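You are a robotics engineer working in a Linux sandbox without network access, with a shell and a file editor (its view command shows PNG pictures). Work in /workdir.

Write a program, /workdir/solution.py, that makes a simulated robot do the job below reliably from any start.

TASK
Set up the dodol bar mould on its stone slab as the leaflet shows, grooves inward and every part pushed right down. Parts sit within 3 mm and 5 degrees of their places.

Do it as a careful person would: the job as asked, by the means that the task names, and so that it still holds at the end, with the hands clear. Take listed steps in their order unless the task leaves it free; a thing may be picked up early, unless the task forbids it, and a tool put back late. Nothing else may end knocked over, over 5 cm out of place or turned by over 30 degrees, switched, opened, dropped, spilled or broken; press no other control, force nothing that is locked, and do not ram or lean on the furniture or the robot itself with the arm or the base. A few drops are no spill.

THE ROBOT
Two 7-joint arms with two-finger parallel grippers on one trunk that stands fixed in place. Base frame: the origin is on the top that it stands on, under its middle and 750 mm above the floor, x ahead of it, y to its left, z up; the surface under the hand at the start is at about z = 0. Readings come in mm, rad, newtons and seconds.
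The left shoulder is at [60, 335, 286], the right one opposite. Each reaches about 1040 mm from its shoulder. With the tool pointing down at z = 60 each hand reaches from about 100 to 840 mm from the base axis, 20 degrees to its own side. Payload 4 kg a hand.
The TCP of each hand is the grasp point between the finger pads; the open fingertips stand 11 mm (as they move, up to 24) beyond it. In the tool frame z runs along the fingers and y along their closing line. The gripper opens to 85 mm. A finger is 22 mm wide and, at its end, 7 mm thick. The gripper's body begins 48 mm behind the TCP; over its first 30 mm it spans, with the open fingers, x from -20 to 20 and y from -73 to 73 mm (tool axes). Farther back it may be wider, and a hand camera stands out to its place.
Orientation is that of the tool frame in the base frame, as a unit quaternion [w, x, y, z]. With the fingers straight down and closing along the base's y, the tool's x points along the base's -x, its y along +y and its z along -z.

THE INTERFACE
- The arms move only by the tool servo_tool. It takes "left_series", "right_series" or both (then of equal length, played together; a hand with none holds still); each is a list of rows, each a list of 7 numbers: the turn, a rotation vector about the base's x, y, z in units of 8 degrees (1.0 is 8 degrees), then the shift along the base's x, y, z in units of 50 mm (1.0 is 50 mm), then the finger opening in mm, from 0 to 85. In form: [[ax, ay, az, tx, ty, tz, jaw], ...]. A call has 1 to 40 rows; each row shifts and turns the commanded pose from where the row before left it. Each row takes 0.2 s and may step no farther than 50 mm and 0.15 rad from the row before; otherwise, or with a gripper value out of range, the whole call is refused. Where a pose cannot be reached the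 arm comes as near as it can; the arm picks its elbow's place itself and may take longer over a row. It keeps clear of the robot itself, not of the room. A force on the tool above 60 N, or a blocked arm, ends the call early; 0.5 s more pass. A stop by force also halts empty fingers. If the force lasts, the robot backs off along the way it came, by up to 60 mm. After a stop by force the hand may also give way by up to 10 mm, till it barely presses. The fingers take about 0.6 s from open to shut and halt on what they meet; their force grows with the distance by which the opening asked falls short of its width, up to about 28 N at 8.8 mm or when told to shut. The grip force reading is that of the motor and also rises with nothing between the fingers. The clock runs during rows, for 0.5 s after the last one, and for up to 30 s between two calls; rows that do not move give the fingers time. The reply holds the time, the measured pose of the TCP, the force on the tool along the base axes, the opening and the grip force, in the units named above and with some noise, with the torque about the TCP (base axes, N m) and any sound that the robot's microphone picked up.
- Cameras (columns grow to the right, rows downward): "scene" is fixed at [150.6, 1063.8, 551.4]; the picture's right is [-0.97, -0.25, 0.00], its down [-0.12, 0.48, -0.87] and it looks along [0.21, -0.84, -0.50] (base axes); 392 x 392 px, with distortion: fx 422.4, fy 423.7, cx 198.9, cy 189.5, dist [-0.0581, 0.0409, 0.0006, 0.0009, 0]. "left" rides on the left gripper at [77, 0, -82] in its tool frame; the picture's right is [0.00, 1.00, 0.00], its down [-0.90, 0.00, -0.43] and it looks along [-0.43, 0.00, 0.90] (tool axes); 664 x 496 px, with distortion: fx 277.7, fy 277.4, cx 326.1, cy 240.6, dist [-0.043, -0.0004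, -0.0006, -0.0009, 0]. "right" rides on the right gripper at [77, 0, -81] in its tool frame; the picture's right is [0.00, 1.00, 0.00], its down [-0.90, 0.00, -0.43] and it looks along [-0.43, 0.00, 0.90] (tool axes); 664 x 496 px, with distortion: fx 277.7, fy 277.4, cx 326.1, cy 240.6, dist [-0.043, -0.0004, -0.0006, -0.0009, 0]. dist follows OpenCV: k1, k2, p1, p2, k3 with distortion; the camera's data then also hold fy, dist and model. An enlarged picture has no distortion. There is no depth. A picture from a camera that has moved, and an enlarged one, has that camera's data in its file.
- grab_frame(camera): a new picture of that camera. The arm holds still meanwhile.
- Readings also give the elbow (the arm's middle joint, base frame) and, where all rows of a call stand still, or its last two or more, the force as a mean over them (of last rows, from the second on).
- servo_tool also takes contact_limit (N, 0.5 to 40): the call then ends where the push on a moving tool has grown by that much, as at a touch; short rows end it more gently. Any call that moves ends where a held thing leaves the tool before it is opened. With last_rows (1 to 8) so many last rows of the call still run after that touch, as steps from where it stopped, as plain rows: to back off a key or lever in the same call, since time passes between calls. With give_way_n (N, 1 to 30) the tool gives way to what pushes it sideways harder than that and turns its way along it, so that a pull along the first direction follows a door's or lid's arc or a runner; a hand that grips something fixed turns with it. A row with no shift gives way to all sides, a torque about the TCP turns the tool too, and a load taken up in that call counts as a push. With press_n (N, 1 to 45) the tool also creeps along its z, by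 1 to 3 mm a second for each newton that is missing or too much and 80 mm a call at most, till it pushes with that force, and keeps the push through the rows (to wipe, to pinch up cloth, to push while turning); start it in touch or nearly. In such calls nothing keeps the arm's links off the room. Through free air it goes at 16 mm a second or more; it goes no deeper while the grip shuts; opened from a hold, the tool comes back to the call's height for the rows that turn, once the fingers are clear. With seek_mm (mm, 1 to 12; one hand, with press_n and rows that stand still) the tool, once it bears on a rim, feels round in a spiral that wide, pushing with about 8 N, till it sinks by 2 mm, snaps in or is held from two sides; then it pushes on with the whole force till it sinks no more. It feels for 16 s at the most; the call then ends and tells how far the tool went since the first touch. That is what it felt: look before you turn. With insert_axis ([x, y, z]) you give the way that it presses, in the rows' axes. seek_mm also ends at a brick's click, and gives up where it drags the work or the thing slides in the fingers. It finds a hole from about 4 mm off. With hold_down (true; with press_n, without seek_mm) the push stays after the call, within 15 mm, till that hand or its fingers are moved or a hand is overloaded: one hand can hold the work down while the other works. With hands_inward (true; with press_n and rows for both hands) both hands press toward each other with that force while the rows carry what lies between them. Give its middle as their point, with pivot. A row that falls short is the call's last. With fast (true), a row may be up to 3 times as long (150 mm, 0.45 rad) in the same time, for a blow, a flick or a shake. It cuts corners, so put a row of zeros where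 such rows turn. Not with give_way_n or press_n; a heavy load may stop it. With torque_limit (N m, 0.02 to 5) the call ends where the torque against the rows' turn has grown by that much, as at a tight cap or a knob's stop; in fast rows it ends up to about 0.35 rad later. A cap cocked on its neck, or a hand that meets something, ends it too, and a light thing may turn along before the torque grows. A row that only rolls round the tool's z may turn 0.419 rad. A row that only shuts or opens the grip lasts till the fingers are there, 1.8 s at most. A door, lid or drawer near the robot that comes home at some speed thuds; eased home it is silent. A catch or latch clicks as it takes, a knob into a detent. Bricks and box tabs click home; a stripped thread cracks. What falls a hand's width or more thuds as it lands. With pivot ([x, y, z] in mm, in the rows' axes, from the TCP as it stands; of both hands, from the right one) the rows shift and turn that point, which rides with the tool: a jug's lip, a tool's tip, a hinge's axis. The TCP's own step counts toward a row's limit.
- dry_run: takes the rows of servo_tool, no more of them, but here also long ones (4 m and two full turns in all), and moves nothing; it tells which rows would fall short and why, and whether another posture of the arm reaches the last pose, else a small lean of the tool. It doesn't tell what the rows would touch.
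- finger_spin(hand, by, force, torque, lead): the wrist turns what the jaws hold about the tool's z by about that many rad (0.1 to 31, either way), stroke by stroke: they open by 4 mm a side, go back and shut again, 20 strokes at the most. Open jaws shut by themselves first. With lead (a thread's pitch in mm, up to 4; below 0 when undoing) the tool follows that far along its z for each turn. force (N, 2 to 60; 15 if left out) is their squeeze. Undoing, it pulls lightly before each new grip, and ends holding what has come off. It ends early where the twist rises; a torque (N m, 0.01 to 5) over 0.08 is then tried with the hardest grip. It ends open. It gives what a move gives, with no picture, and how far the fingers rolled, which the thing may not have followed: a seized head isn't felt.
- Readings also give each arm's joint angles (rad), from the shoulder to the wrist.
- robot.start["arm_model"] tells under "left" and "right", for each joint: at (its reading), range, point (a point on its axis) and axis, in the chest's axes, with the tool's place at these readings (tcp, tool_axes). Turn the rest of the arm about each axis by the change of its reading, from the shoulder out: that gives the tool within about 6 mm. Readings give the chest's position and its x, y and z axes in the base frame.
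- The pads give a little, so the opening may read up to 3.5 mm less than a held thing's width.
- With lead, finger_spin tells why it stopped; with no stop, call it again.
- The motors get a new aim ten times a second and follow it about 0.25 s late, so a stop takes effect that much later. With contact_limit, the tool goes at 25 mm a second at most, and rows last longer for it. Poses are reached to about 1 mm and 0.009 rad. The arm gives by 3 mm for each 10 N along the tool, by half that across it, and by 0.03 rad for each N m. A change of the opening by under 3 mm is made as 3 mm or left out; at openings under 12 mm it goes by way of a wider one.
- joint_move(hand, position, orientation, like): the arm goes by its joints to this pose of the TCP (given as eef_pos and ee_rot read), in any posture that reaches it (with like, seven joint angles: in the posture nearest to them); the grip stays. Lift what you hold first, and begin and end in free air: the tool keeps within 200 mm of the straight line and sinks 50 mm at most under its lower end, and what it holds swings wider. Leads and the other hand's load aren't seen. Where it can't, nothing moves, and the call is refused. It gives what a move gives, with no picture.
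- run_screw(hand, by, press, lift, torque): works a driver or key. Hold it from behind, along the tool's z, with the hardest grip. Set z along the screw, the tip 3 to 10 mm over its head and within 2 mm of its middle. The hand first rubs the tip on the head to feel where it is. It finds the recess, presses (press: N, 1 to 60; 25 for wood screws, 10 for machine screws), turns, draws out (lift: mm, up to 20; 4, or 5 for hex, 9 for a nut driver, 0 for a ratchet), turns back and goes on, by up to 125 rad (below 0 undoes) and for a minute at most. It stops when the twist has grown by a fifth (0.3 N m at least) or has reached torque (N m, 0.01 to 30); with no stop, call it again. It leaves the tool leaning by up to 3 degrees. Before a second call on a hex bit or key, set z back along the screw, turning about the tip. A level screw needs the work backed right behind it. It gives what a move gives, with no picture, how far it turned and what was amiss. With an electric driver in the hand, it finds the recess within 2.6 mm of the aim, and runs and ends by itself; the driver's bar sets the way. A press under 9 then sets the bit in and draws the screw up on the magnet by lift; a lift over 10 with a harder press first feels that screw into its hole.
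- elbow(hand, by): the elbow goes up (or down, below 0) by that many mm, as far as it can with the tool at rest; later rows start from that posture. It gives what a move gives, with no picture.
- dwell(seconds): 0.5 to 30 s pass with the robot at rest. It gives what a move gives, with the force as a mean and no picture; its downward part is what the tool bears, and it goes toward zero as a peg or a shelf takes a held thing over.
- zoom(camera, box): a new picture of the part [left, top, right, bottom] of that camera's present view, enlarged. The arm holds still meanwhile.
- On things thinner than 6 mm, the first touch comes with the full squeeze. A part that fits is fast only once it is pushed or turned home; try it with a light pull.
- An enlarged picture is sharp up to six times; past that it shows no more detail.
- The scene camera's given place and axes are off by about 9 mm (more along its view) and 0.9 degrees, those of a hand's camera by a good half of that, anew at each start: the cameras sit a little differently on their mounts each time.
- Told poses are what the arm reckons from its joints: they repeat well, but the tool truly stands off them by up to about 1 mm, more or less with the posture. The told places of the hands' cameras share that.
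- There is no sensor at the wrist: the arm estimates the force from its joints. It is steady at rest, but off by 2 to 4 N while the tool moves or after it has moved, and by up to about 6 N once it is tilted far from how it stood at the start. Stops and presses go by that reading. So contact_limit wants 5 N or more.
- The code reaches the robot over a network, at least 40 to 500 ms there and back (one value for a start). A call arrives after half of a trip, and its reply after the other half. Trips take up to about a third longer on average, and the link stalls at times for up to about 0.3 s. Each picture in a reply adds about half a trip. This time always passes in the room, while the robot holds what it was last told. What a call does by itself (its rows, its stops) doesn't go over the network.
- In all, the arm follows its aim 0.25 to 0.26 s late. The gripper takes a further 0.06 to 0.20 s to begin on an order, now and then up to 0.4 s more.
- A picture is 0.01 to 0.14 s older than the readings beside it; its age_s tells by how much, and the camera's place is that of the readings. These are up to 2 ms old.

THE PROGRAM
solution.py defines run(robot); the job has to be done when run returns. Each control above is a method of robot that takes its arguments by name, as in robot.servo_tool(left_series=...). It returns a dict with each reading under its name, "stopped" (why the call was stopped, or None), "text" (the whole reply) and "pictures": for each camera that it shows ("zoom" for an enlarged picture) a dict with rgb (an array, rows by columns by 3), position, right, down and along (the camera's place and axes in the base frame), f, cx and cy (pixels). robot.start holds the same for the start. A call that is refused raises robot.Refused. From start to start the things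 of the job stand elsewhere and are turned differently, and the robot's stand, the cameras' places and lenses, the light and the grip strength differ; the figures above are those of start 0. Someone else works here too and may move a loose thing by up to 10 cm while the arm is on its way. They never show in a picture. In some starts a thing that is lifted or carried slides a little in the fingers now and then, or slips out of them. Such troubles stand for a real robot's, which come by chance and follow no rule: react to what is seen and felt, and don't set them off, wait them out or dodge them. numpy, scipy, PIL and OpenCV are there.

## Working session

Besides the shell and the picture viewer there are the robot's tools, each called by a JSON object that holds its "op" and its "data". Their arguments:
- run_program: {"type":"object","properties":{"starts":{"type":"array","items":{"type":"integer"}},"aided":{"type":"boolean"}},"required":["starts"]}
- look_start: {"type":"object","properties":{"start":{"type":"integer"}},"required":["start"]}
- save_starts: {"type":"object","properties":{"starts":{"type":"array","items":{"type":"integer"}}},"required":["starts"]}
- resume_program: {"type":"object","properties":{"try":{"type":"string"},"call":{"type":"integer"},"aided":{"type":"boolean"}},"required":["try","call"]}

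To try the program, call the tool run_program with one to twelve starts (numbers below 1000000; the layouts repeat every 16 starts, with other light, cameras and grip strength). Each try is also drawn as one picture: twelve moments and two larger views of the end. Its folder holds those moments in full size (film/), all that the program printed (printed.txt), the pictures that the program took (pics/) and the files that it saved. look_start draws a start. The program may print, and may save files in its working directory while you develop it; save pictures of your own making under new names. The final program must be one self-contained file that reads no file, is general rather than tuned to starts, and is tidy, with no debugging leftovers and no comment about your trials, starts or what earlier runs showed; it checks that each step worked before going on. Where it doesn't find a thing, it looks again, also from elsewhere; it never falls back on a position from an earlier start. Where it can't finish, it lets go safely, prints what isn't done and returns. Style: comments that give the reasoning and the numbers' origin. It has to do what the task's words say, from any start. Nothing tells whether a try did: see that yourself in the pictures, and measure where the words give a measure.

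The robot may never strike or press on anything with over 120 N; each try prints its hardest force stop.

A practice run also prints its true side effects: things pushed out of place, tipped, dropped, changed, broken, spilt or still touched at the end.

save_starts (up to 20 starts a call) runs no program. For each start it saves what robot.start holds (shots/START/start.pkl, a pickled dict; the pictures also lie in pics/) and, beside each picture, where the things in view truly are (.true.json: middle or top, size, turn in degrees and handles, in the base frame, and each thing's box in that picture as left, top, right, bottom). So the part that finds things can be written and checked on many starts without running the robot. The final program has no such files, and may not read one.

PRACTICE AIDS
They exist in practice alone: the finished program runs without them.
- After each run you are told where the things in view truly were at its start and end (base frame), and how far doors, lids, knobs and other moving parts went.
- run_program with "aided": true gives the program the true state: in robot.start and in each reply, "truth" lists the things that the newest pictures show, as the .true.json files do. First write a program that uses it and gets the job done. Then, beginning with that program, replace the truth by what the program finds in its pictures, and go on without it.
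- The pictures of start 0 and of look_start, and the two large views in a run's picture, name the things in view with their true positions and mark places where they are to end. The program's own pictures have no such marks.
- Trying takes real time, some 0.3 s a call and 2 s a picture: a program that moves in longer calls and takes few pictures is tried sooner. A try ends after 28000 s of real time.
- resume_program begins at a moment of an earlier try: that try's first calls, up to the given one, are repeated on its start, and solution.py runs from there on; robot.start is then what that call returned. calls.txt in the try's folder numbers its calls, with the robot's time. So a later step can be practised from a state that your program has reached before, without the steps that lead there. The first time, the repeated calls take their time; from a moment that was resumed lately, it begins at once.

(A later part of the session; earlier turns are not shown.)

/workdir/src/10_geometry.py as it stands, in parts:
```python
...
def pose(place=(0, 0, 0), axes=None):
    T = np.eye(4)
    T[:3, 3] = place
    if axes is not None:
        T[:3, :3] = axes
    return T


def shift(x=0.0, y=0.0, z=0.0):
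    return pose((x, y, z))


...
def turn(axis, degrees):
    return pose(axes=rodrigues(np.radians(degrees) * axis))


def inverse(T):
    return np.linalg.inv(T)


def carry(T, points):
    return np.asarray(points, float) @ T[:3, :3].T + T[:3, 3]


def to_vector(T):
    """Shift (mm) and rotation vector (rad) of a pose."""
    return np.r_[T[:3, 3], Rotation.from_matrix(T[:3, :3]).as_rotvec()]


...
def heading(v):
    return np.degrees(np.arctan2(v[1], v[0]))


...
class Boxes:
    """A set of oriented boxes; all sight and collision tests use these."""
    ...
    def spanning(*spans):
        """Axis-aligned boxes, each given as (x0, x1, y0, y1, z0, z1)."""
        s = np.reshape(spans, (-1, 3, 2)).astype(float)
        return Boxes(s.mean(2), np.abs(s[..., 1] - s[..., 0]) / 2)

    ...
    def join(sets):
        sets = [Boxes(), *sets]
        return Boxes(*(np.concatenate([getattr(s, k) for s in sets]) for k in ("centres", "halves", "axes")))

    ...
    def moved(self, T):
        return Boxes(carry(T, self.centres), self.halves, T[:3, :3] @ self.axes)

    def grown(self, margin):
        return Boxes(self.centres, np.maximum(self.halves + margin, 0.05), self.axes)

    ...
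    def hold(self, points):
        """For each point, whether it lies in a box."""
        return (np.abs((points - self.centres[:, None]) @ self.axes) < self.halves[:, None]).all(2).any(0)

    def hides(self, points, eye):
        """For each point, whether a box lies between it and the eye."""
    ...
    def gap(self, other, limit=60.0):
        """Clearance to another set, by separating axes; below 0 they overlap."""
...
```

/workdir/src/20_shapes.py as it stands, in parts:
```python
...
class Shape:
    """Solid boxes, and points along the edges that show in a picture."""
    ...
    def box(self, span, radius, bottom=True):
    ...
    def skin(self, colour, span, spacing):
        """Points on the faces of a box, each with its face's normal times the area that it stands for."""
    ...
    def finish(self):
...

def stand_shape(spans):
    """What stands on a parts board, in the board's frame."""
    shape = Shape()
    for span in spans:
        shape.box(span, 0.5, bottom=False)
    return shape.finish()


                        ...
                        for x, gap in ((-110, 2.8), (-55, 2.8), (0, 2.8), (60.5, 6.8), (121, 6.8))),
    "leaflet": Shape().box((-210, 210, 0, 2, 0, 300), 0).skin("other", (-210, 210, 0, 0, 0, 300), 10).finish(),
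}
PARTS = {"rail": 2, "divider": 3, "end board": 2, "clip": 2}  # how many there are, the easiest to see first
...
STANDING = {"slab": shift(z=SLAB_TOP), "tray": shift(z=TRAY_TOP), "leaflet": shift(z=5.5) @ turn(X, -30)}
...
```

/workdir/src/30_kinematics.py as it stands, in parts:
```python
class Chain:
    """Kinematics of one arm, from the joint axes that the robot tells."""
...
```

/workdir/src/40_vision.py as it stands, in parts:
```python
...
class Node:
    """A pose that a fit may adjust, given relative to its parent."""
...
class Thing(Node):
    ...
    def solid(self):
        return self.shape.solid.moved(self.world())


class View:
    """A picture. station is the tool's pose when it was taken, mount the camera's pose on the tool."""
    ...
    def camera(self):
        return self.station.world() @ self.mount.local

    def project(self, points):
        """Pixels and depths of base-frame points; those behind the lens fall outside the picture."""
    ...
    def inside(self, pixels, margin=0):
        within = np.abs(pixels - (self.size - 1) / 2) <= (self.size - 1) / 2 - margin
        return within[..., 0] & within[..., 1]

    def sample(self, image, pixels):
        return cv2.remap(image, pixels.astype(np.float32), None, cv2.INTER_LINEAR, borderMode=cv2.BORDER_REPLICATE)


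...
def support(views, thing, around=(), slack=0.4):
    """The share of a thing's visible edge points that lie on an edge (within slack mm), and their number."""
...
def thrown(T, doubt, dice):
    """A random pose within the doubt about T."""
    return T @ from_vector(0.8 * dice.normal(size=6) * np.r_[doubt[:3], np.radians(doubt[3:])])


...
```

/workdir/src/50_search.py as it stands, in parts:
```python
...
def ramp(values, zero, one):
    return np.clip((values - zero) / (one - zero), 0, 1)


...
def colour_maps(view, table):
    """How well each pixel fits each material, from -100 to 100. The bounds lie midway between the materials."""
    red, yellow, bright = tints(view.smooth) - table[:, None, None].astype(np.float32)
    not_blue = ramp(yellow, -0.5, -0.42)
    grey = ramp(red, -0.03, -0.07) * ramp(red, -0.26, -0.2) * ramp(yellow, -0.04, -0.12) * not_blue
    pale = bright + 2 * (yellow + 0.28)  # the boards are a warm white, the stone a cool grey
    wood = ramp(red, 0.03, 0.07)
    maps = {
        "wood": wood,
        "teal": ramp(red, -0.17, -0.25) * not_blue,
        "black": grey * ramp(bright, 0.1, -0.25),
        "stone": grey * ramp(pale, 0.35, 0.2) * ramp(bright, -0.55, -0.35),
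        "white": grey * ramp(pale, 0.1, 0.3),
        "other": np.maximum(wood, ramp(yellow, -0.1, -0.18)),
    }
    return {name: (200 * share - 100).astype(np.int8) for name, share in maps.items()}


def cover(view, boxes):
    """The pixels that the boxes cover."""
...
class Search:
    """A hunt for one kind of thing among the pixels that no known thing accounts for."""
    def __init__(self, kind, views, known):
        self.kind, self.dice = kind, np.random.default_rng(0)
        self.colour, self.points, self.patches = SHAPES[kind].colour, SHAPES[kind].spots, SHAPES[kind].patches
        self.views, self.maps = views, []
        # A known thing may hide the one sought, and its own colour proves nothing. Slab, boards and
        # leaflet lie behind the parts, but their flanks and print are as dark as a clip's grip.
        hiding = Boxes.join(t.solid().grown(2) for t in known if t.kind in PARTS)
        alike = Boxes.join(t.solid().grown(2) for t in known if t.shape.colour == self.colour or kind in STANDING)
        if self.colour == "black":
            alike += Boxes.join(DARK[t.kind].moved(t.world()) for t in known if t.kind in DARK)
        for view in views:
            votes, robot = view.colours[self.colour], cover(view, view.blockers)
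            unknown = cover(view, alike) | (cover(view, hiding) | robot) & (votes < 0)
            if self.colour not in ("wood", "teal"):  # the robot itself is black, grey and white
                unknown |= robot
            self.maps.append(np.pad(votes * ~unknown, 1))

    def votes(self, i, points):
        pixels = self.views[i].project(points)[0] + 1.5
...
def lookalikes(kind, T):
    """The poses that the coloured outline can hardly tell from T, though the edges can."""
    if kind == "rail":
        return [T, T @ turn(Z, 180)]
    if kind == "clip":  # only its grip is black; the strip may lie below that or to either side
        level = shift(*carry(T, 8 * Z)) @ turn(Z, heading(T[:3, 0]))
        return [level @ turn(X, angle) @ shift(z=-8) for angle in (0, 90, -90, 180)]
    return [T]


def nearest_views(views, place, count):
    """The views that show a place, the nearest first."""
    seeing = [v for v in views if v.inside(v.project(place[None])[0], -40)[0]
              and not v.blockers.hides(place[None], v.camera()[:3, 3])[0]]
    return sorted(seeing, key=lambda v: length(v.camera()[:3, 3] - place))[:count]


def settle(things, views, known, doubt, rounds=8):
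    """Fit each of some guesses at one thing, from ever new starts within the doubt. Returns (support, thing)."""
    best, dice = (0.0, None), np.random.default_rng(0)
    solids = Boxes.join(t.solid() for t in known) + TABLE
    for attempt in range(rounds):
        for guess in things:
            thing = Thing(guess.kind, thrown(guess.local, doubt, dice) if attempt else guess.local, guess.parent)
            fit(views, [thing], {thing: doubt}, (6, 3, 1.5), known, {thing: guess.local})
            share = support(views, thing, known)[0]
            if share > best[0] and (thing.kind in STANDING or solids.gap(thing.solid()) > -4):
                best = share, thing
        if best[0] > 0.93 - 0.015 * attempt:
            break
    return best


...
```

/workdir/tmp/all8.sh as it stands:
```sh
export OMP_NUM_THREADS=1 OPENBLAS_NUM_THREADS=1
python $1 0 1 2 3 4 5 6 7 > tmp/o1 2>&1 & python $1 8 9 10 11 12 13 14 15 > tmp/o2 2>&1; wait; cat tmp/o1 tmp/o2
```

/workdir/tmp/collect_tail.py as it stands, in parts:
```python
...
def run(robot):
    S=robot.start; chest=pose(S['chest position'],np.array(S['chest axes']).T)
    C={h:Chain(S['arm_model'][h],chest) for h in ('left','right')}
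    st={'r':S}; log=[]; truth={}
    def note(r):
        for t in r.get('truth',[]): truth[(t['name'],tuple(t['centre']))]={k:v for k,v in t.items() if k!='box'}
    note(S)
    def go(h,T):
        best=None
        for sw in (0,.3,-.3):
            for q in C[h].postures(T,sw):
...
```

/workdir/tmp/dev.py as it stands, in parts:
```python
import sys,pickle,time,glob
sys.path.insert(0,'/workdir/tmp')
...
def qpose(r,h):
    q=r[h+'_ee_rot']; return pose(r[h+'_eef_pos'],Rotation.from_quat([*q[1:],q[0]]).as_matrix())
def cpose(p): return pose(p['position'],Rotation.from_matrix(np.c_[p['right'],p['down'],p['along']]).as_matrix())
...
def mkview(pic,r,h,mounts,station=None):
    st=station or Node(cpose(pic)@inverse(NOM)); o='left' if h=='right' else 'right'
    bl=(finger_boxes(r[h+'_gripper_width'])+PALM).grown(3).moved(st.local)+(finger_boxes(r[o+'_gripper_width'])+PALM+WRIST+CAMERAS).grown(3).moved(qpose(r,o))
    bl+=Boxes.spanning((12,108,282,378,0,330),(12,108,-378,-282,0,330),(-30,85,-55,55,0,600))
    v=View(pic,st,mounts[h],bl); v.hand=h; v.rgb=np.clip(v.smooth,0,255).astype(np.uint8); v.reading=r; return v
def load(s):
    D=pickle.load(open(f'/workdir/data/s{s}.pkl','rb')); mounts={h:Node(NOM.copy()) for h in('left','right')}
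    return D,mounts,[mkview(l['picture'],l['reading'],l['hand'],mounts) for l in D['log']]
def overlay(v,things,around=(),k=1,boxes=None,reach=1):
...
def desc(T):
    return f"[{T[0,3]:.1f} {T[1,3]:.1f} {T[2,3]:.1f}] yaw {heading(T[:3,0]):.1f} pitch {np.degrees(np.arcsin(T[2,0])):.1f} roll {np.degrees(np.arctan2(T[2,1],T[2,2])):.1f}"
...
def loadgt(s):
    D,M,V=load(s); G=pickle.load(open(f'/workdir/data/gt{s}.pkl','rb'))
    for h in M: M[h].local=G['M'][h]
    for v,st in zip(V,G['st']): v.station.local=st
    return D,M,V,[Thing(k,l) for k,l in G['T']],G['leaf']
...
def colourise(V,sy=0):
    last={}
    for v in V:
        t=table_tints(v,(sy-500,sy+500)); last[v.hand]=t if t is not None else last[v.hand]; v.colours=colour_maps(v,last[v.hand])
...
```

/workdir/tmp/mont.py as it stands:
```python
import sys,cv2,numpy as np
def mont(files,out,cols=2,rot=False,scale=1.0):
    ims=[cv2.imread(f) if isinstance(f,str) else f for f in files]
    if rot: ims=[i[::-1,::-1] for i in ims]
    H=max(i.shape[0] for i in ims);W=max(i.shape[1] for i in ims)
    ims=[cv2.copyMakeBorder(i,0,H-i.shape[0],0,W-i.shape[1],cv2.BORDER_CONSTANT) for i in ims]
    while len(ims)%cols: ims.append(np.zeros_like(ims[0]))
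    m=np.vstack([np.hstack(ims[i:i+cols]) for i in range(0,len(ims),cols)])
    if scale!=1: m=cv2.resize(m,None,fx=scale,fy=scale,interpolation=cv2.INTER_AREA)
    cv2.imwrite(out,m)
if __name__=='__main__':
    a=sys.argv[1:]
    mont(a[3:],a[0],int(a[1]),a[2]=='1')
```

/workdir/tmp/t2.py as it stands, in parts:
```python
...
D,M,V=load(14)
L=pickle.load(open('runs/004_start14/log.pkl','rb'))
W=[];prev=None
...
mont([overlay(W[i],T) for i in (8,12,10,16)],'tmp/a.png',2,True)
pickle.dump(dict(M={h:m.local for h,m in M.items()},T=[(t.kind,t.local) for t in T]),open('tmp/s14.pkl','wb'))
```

View /workdir/tmp/a.png

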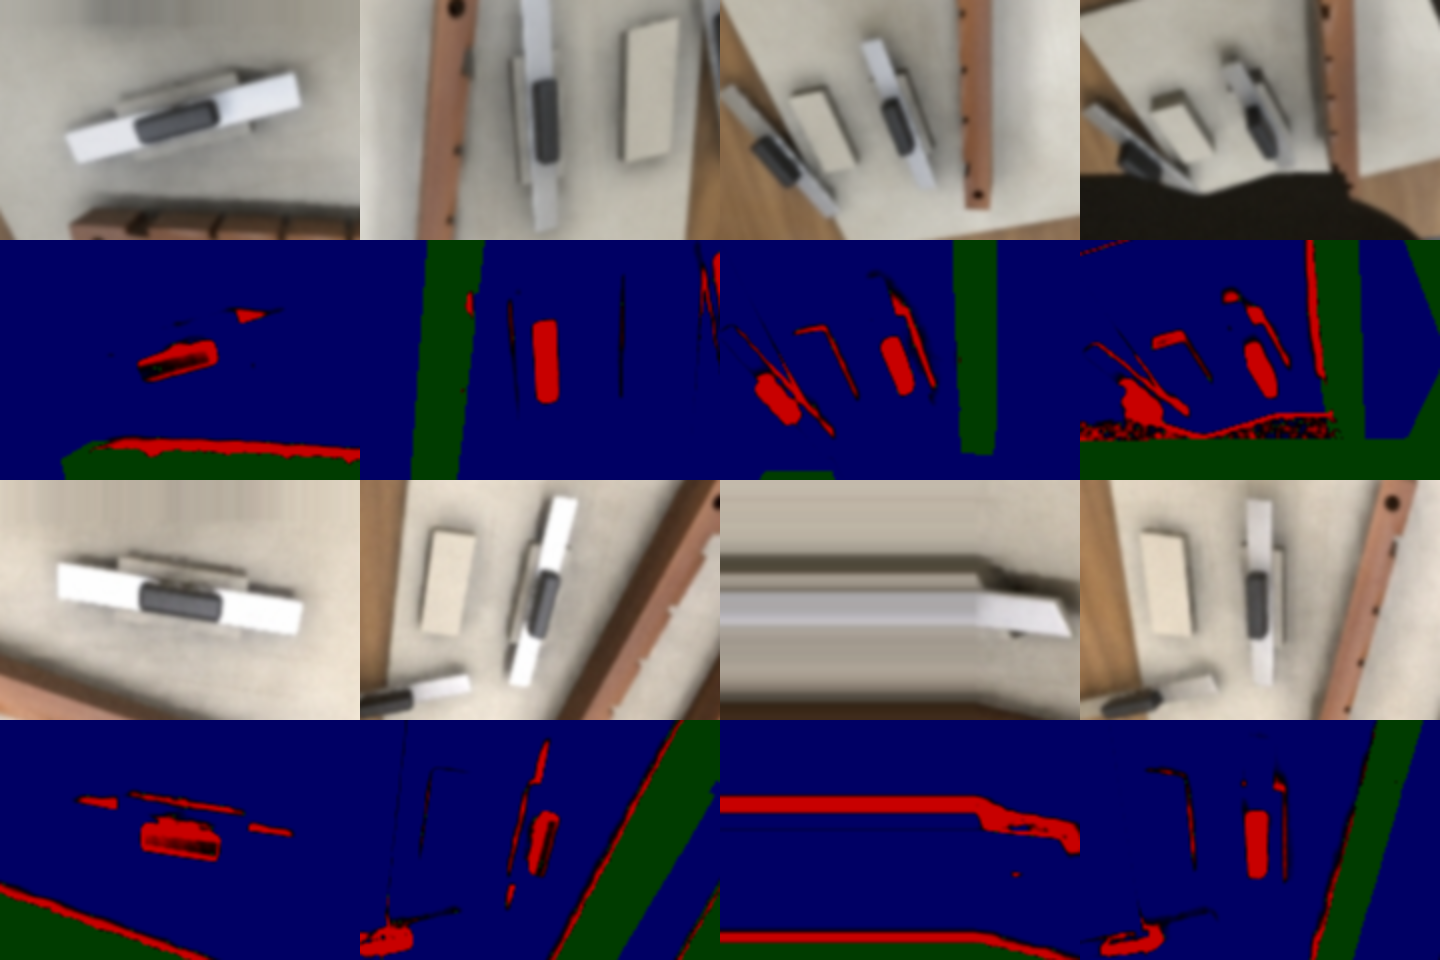

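```bash
cd /workdir && python - <<'E'
s=open('src/50_search.py').read()
s=s.replace('''            if self.colour not in ("wood", "teal"):  # the robot itself is black, grey and white
                unknown |= robot
''','''            if self.colour not in ("wood", "teal"):  # the robot itself is black, grey and white
                unknown |= robot
            if self.colour == "black":
                votes = np.where(cover(view, slab), np.minimum(votes, -view.colours["stone"]), votes)
''').replace('''        for view in views:
            votes, robot''','''        slab = Boxes.join(t.solid() for t in known if t.kind == "slab")
        for view in views:
            votes, robot''')
a=s.index("def settle(")
s=s[:a]+'''def settle(guess, views, known, doubt, rounds=8):
    """Fit a thing from ever new starts within the doubt about a guess. Returns (support, fitted thing)."""
    dice, solids = np.random.default_rng(0), Boxes.join(t.solid() for t in known) + TABLE
    reaches = (20, 10, 4, 1.5) if guess.kind in STANDING else (6, 3, 1.5)

    def attempt(start, T):
        thing = Thing(guess.kind, start, guess.parent)
        fit(views, [thing], {thing: doubt}, reaches, known, {thing: T})
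        sound = thing.kind in STANDING or solids.gap(thing.solid()) > -5
        return support(views, thing, known)[0] * sound, thing

    results = []
    for n in range(rounds):
        results += [attempt(thrown(T, doubt, dice) if n else T, T) for T in lookalikes(guess.kind, guess.local)]
        best = max(results, key=lambda r: r[0])
        if best[0] > 0.93 - 0.015 * n:
            break
    if guess.kind == "rail":
        results += [attempt(T, T) for T in lookalikes("rail", best[1].local)]
    return max(results, key=lambda r: r[0])


def find(kind, views, known, spots, tries=4):
    """Find one more thing of a kind about the spots. Returns None if the pictures show none."""
    search = Search(kind, views, known)
    seeds = search.seeds(spots)
    seeds = seeds[~Boxes.join(t.solid().grown(3) for t in known if kind in PARTS).hold(seeds)]
    doubt = {"clip": (4, 4, 5, 8, 6, 8), "leaflet": (20, 5, 3, 0.5, 0.5, 2), "slab": (5, 5, 1, 0.2, 0.2, 2),
             "tray": (5, 5, 1, 0.2, 0.2, 2)}.get(kind, (7, 3, 3, 6, 2, 2))
    best = 0.68, None
    for _ in range(tries):
        if len(seeds) < 2 or best[0] > 0.8:
            break
        guess = Thing(kind, search.best(seeds))
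        seeing = views if kind in STANDING else nearest_views(views, guess.local[:3, 3], 8)
        best = max(best, settle(guess, seeing, known, doubt), key=lambda r: r[0])
        if DEBUG: print('   guess',kind,desc(guess.local),best[0],best[1] and desc(best[1].local))
        elsewhere = ~guess.solid().grown(20).hold(seeds)
        seeds = seeds[elsewhere] if elsewhere.sum() > 5 else seeds
    return best[1]


'''
open('src/50_search.py','w').write(s)
E
sed -i 's/^import sys,pickle,time,glob/import sys,pickle,time,glob,os\nDEBUG=os.environ.get("DEBUG")/' tmp/dev.py; bash tmp/all8.sh tmp/t8.py; DEBUG=1 python tmp/t8.py 6 | grep clip
```

```text
0 6.6s ['rail 1.1 6.2 sup 0.94 [530. 462.  18.] t 0.5']
1 7.4s []
2 7.2s []
3 6.3s []
4 6.1s ['divider 0.8 2.1 sup 0.93 [ 289. -312.   34.] t 0.3']
5 9.2s ['divider 1.6 3.2 sup 0.97 [ 312. -368.   34.] t 0.4', 'end board NONE', 'clip 0.4 3.8 sup 0.91 [456. 334.  21.] t 0.6']
6 10.1s ['divider 2.7 2.8 sup 0.97 [ 348. -522.   33.] t 0.3', 'clip 0.2 0.2 sup 0.89 [390. 158.  26.] t 3.4']
7 5.7s []
8 7.5s ['clip 0.1 3.2 sup 0.90 [449. 268.  26.] t 0.8']
9 7.1s ['clip 0.3 2.9 sup 0.89 [509. 373.  20.] t 0.8']
10 8.0s ['end board 1.3 4.0 sup 0.83 [ 510. -363.   21.] t 0.5', 'clip 1.3 10.6 sup 0.94 [379. 119.  15.] t 0.6']
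11 7.3s []
12 7.8s []
13 7.5s ['divider 3.4 2.1 sup 0.94 [ 351. -324.   33.] t 0.2']
14 8.3s ['divider 1.9 2.4 sup 0.95 [ 296. -347.   36.] t 0.3', 'end board 0.5 2.5 sup 0.92 [ 330. -332.   29.] t 0.3']
15 6.1s ['clip 0.7 2.5 sup 0.94 [364. 443.  24.] t 0.4']
   guess clip [495.4 194.5 16.7] yaw -67.9 pitch 2.4 roll 9.9 0.9440502 [492.9 193.0 20.9] yaw -61.6 pitch -3.6 roll -1.0
   guess clip [346.4 172.6 7.2] yaw -93.4 pitch -0.2 roll 79.0 0.68 None
   guess clip [339.7 50.5 8.8] yaw -96.4 pitch -5.6 roll 81.6 0.68 None
   guess clip [391.1 158.0 24.3] yaw 100.3 pitch -6.7 roll -1.8 0.8963712 [390.0 158.2 25.9] yaw 101.7 pitch 0.0 roll 0.7
6 11.0s ['divider 2.7 2.8 sup 0.97 [ 348. -522.   33.] t 0.2', 'clip 0.2 0.2 sup 0.89 [390. 158.  26.] t 3.5']
```

```bash
cd /workdir && DEBUG=1 python tmp/t8.py 5 | grep -E "end board|leaflet"; python - <<'E'
exec(open('/workdir/tmp/dev.py').read())
for s in range(16):
    D,M,V,T,leaf=loadgt(s)
    print(s,' | '.join(f"{t.kind[:3]} {t.local[0,3]:.0f},{t.local[1,3]:.0f},{t.local[2,3]:.0f} y{heading(t.local[:3,0])%180:.0f}" for t in T if t.kind in('rail','end board','clip')))
E
```

```text
   guess leaflet [497.7 -21.4 5.5] yaw -91.2 pitch 0.0 roll -30.0 1.0 [492.2 -49.5 5.8] yaw -88.3 pitch -0.1 roll -30.1
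   guess end board [403.7 -312.0 30.8] yaw -92.3 pitch 1.4 roll -0.4 0.963757 [404.0 -310.7 29.0] yaw -92.7 pitch 0.1 roll 0.5
   guess end board [371.6 -366.2 35.7] yaw -94.9 pitch -20.0 roll -11.3 0.68 None
   guess end board [528.7 -13.8 53.4] yaw 93.9 pitch 32.2 roll -37.0 0.68 None
   guess end board [706.8 5.8 58.6] yaw 155.1 pitch 35.0 roll -82.6 0.68 None
   guess end board [672.0 20.0 63.4] yaw -154.8 pitch 26.9 roll -114.1 0.68 None
5 8.0s ['divider 1.6 3.2 sup 0.97 [ 312. -368.   34.] t 0.3', 'end board NONE', 'clip 0.4 3.8 sup 0.91 [456. 334.  21.] t 0.9']
0 rai 162,503,27 y128 | rai 530,462,17 y88 | end 404,-130,29 y81 | end 532,-165,6 y98 | cli 294,542,25 y105 | cli 384,465,27 y114
1 rai 239,317,30 y80 | rai 313,216,30 y79 | end 368,-437,30 y175 | end 454,-299,30 y176 | cli 371,236,28 y89 | cli 443,264,28 y63
2 rai 238,325,28 y75 | rai 292,338,28 y80 | end 424,-408,30 y162 | end 465,-248,29 y134 | cli 393,369,25 y91 | cli 390,258,24 y3
3 rai 132,132,25 y118 | rai 312,115,29 y81 | end 314,-448,29 y174 | end 481,-556,27 y90 | cli 411,170,24 y179 | cli 468,12,24 y70
4 rai 202,380,28 y105 | rai 328,313,28 y92 | end 305,-191,29 y164 | end 509,-271,20 y91 | cli 385,313,26 y86 | cli 481,295,24 y18
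5 rai 100,236,27 y9 | rai 268,260,29 y87 | end 372,-368,29 y90 | end 404,-311,29 y87 | cli 353,256,27 y87 | cli 456,334,21 y177
6 rai 142,87,26 y52 | rai 328,106,28 y87 | end 385,-623,28 y150 | end 468,-530,27 y86 | cli 390,158,26 y102 | cli 493,193,21 y118
7 rai 154,139,27 y61 | rai 300,229,28 y92 | end 414,-532,29 y85 | end 453,-378,29 y77 | cli 444,169,21 y20 | cli 477,254,24 y160
8 rai 201,244,29 y80 | rai 290,271,29 y88 | end 387,-335,29 y74 | end 330,-279,29 y68 | cli 361,283,27 y82 | cli 449,268,25 y161
9 rai 246,352,28 y77 | rai 337,328,28 y72 | end 430,-400,27 y55 | end 512,-261,26 y180 | cli 399,294,26 y82 | cli 509,373,20 y14
10 rai 146,214,28 y161 | rai 298,211,29 y81 | end 428,-462,29 y79 | end 511,-363,22 y89 | cli 379,119,16 y43 | cli 460,281,22 y95
11 rai 138,237,28 y171 | rai 289,289,28 y97 | end 403,-431,29 y100 | end 485,-400,29 y28 | cli 357,299,26 y97 | cli 412,314,26 y96
12 rai 149,199,29 y98 | rai 252,241,29 y79 | end 299,-307,31 y11 | end 405,-460,31 y62 | cli 342,229,27 y89 | cli 450,264,21 y162
13 rai 105,145,20 y153 | rai 302,298,28 y86 | end 471,-401,28 y168 | end 466,-264,28 y12 | cli 380,313,25 y68 | cli 465,285,25 y82
14 rai 244,288,28 y97 | rai 328,312,29 y114 | end 329,-332,29 y88 | end 472,-351,28 y89 | cli 403,306,26 y97 | cli 468,313,26 y97
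15 rai 189,519,28 y54 | rai 317,398,29 y86 | end 405,-212,29 y90 | end 395,-303,30 y14 | cli 406,488,21 y83 | cli 364,443,24 y88
```

```bash
cd /workdir && python - <<'E'
s=open('src/50_search.py').read()
s=s.replace('''    if kind == "rail":
        return [T, T @ turn(Z, 180)]
    if kind == "clip":  # only its grip is black; the strip may lie below that or to either side
        level = shift(*carry(T, 8 * Z)) @ turn(Z, heading(T[:3, 0]))
        return [level @ turn(X, angle) @ shift(z=-8) for angle in (0, 90, -90, 180)]
    return [T]
''','''    if kind in STANDING:
        return [T]
    level = turn(Z, heading(T[:3, 0]))
    if kind == "clip":  # only its grip is black; the strip may lie below that or to either side
        return [shift(*carry(T, 8 * Z)) @ level @ turn(X, angle) @ shift(z=-8) for angle in (0, 90, -90, 180)]
    level = shift(*T[:3, 3]) @ level @ turn(X, 90 * (abs(T[2, 1]) > abs(T[2, 2])))
    return [T, level] + ([T @ turn(Z, 180), level @ turn(Z, 180)] if kind == "rail" else [])
''').replace('''        results += [attempt(T, T) for T in lookalikes("rail", best[1].local)]''','''        results.append(attempt(*[best[1].local @ turn(Z, 180)] * 2))''')
s=s.replace('''        "other": np.maximum(wood, ramp(yellow, -0.1, -0.18)),
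''','''        "other": np.maximum(wood, ramp(yellow, -0.1, -0.18)),
        "wall": ramp(red, -0.025, -0.05) * ramp(yellow, -0.14, -0.08),
''')
s=s.replace('''    seeds = seeds[~Boxes.join(t.solid().grown(3) for t in known if kind in PARTS).hold(seeds)]
''','''    seeds = seeds[~Boxes.join(t.solid().grown(3) for t in known if kind in PARTS).hold(seeds)]
''')
open('src/50_search.py','w').write(s)
s=open('src/20_shapes.py').read()
s=s.replace('''Shape().box((-210, 210, 0, 2, 0, 300), 0).skin("other", (-210, 210, 0, 0, 0, 300), 10).finish(),''','leaflet_shape(),')
s=s.replace('''def stand_shape(''','''def leaflet_shape():
    """The origin is the middle of its lower edge; its prop stands behind the face."""
    shape = Shape().box((-210, 210, 0, 2, 0, 300), 0).skin("other", (-210, 210, 0, 0, 0, 300), 10)
    shape.solid += Boxes.spanning((-210, 210, 0, 130, 0, 200))
    return shape.finish()


def stand_shape(''')
open('src/20_shapes.py','w').write(s)
E
bash tmp/all8.sh tmp/t8.py | grep -E "NONE|Error|rail|line"; cat > tmp/t10.py <<'E'
exec(open('/workdir/tmp/dev.py').read())
for s in range(16):
    D,M,V,T,leaf=loadgt(s); S=D['start']; sy=[t for t in T if t.kind=='slab'][0].local[1,3]; colourise(V,sy)
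    chest=pose(S['chest position'],np.array(S['chest axes']).T); C={h:Chain(S['arm_model'][h],chest) for h in M}
    tm={h:inverse(qpose(S,h))@cpose(S['pictures'][h]) for h in M}
    e=np.array([to_vector(inverse(qpose(l['reading'],l['hand']))@cpose(l['picture'])@inverse(tm[l['hand']])) for l in D['log']])*[1,1,1,57,57,57]
    ys=np.arange(sy-250,sy-900,-10.); P=np.stack(np.meshgrid(np.arange(100,600,20.),ys,0),-1)[:,:,0]
    num=0;den=0
    for v in V:
        px,_=v.project(P); ok=v.inside(px)&~v.blockers.hides(P.reshape(-1,3),v.camera()[:3,3]).reshape(P.shape[:2]); w=v.sample(v.colours['wall'].astype(np.float32),px); num=num+(w*ok).sum(1); den=den+ok.sum(1)
    f=num/np.maximum(den,1)
    print(s,S['chest position'],C['left'].shoulder,C['right'].shoulder,'tm',tm['left'][:3,3],'e',e.mean(0),e.std(0)[:3],'wall',round(ys[np.argmax(f>0)]-sy))
print(C['left'].limits.T,C['left'].wrist_in_tool)
D,M,V,T,leaf=loadgt(7)
B=Boxes.spanning((-15,75,-45,45,0,30),(-60,50,-35,35,30,600),(14,106,284,376,0,330))
mont([overlay(V[i],[],boxes=B)[::-1,::-1] for i in (0,1,4,12)],'tmp/a.png')
E
python tmp/t10.py
```

```text
0 [-0.0, -0.1, 285.8] [ 60.  329.9 285.8] [  60.  -330.1  285.8] tm [ 76.8   0.1 -81.5] e [-0.2  -0.64  0.17 -0.03  0.02  0.03] [0.55 0.61 0.19] wall -630
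1 [0.0, 0.1, 285.9] [ 59.87 330.12 285.9 ] [  60.13 -329.88  285.9 ] tm [ 76.8   0.1 -81.5] e [ 0.21 -0.61  0.26  0.03  0.06  0.03] [0.62 0.6  0.24] wall -630
2 [0.3, -0.0, 285.8] [ 60.3 330.  285.8] [  60.3 -330.   285.8] tm [ 76.54   0.06 -81.25] e [ 0.19 -0.43 -0.09 -0.1   0.02 -0.01] [0.41 0.54 0.19] wall -590
3 [-0.1, -0.1, 285.7] [ 59.9 329.9 285.7] [  59.9 -330.1  285.7] tm [ 76.   -0.1 -79.5] e [-0.37 -0.38 -0.08  0.05 -0.04  0.02] [0.64 0.47 0.22] wall -620
4 [0.1, 0.1, 285.8] [ 59.97 330.12 285.8 ] [  60.23 -329.88  285.8 ] tm [ 76.9    0.15 -81.5 ] e [-0.45 -0.26 -0.01 -0.04  0.04 -0.01] [0.68 0.49 0.3 ] wall -640
5 [0.1, -0.1, 285.8] [ 59.97 329.92 285.8 ] [  60.23 -330.08  285.8 ] tm [ 76.6   -0.08 -81.5 ] e [ 0.18 -0.42  0.05 -0.02  0.04  0.01] [0.61 0.65 0.2 ] wall -630
6 [0.0, 0.1, 285.8] [ 60.  330.1 285.8] [  60.  -329.9  285.8] tm [ 77.   -0.4 -81.3] e [ 0.53  0.39 -0.15  0.17 -0.04  0.  ] [0.81 0.59 0.18] wall -590
7 [-0.0, -0.2, 285.7] [ 59.87 329.82 285.7 ] [  60.13 -330.18  285.7 ] tm [ 76.8   0.  -81.8] e [-0.45  0.56  0.08 -0.11  0.02  0.04] [0.74 0.78 0.23] wall -630
8 [0.2, 0.0, 285.7] [ 60.07 330.02 285.7 ] [  60.33 -329.98  285.7 ] tm [ 76.7    0.15 -81.5 ] e [-0.35 -0.44  0.12  0.04  0.02 -0.04] [0.8  0.55 0.19] wall -620
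9 [0.0, 0.1, 285.8] [ 59.87 330.12 285.8 ] [  60.13 -329.88  285.8 ] tm [ 77.    0.  -81.5] e [-0.71  0.28  0.03  0.07 -0.12  0.02] [0.65 0.69 0.18] wall -610
10 [-0.0, -0.1, 285.8] [ 59.87 329.92 285.8 ] [  60.13 -330.08  285.8 ] tm [ 76.7    0.05 -81.2 ] e [-0.31 -0.43  0.09 -0.01  0.13 -0.04] [0.75 0.65 0.28] wall -630
11 [0.1, 0.0, 285.9] [ 59.97 330.02 285.9 ] [  60.23 -329.98  285.9 ] tm [ 76.9    0.15 -81.3 ] e [-0.7  -0.12 -0.16 -0.04 -0.04 -0.01] [0.76 0.58 0.2 ] wall -630
12 [-0.1, -0.2, 285.9] [ 59.77 329.82 285.9 ] [  60.03 -330.18  285.9 ] tm [ 76.9  -0.2 -81.5] e [ 0.1  -0.28  0.28 -0.07  0.06 -0.01] [0.41 0.74 0.28] wall -620
13 [-0.1, 0.0, 285.8] [ 59.77 330.02 285.8 ] [  60.03 -329.98  285.8 ] tm [ 76.86   0.06 -81.25] e [-0.25  0.35 -0.03 -0.02 -0.02  0.08] [0.53 0.58 0.21] wall -630
14 [0.1, 0.0, 285.9] [ 59.97 330.02 285.9 ] [  60.23 -329.98  285.9 ] tm [ 76.8   -0.15 -81.4 ] e [ 0.49  0.01 -0.04 -0.01  0.01 -0.05] [0.62 0.61 0.22] wall -630
15 [-0.0, 0.1, 285.7] [ 59.87 330.12 285.7 ] [  60.13 -329.88  285.7 ] tm [ 76.74   0.3  -81.35] e [-0.14 -0.35 -0.   -0.11  0.01  0.02] [0.53 0.35 0.24] wall -630
[[-3.05 -2.2  -3.05  0.03 -3.05 -2.04 -3.05]
 [ 3.05  2.2   3.05  2.53  3.05  2.04  3.05]] [   0.02   -0.23 -309.5 ]
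```

View /workdir/tmp/a.png

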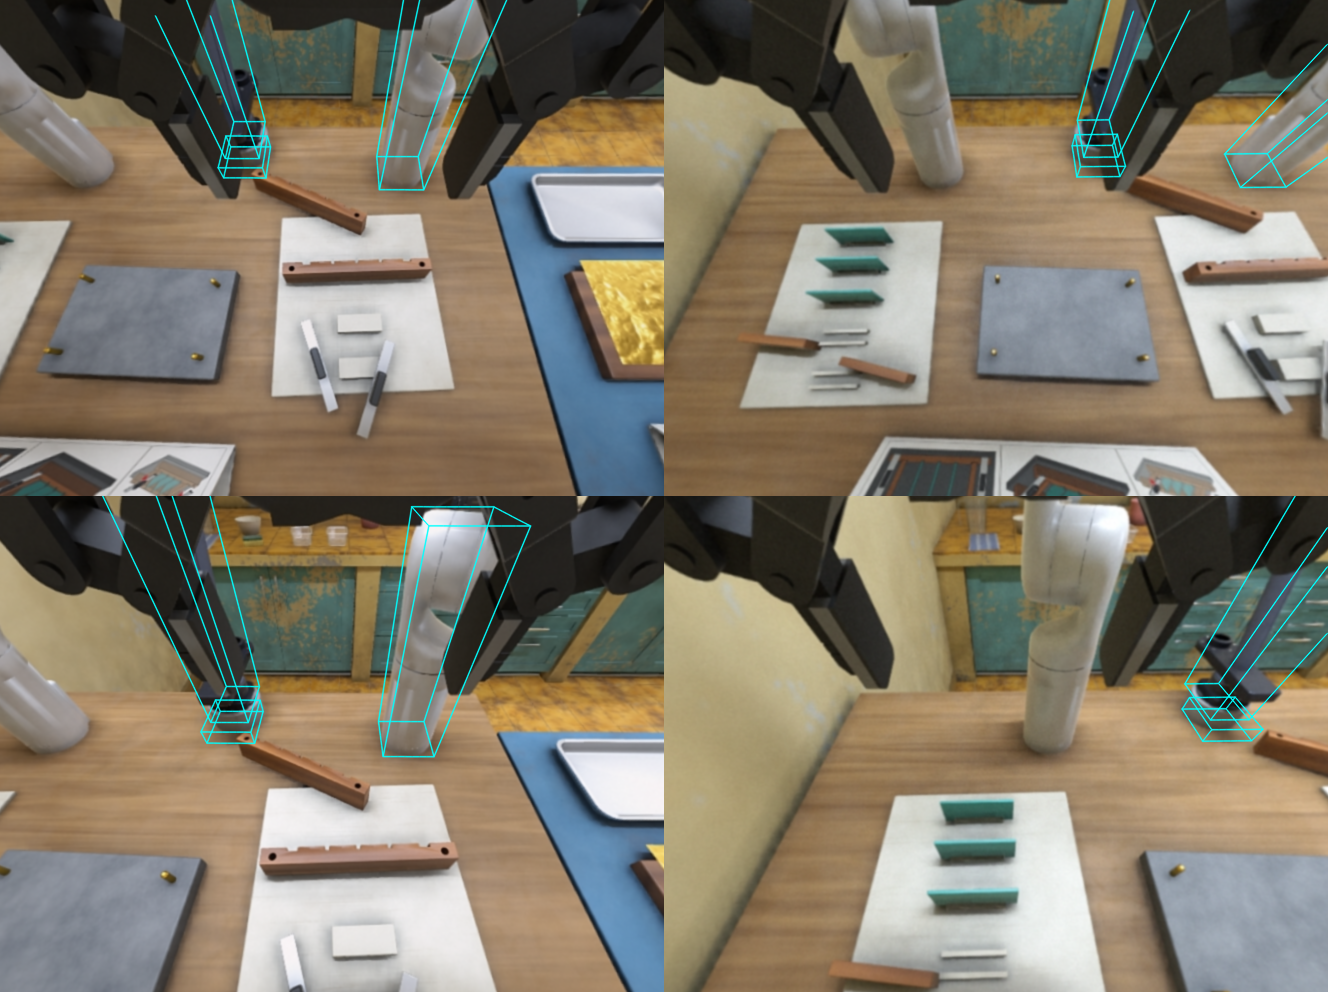

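```bash
cd /workdir && cat > tmp/t10.py <<'E'
exec(open('/workdir/tmp/dev.py').read())
D,M,V,T,leaf=loadgt(7)
B=Boxes.spanning((-50,50,-50,50,0,60),(-90,95,-35,35,60,90),(20,65,-22,22,90,700))
ims=[]
for s in (7,0,3):
  D,M,V,T,leaf=loadgt(s)
  for v in V:
    p=np.array([[20,0,80.]]); c=v.project(p)[0][0]
    if v.inside(c,40) and not v.blockers.__class__(v.blockers.centres[:-1],v.blockers.halves[:-1],v.blockers.axes[:-1]).hides(p,v.camera()[:3,3])[0]:
        ims.append(cv2.getRectSubPix(overlay(v,[],boxes=B,k=2),(320,400),(c*2).tolist())[::-1,::-1])
print(len(ims))
L=pickle.load(open('runs/004_start14/log.pkl','rb')); G=pickle.load(open('tmp/s14.pkl','rb')); M={h:Node(m) for h,m in G['M'].items()}
mont(ims[:5],'tmp/b.png',5)
o=[]
for i in (21,):
    tag,h,r,rep=L[i]; v=mkview(list(rep['pictures'].values())[0],r,h,M)
    o.append(overlay(v,[],boxes=(PALM+WRIST+CAMERAS).moved(qpose(r,'left')),k=1.2))
S=D['start']; p=S['pictures']['scene']; v=View(p,Node(cpose(p)),Node(np.eye(4)),Boxes()); v.rgb=p['rgb']
o.append(overlay(v,[],boxes=B+Boxes.join((PALM+WRIST+CAMERAS).moved(qpose(S,h)) for h in M),k=1.6))
mont(o,'tmp/c.png',2); mont(['tmp/b.png','tmp/c.png'],'tmp/a.png',1)
E
python tmp/t10.py
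```

```text
12
```

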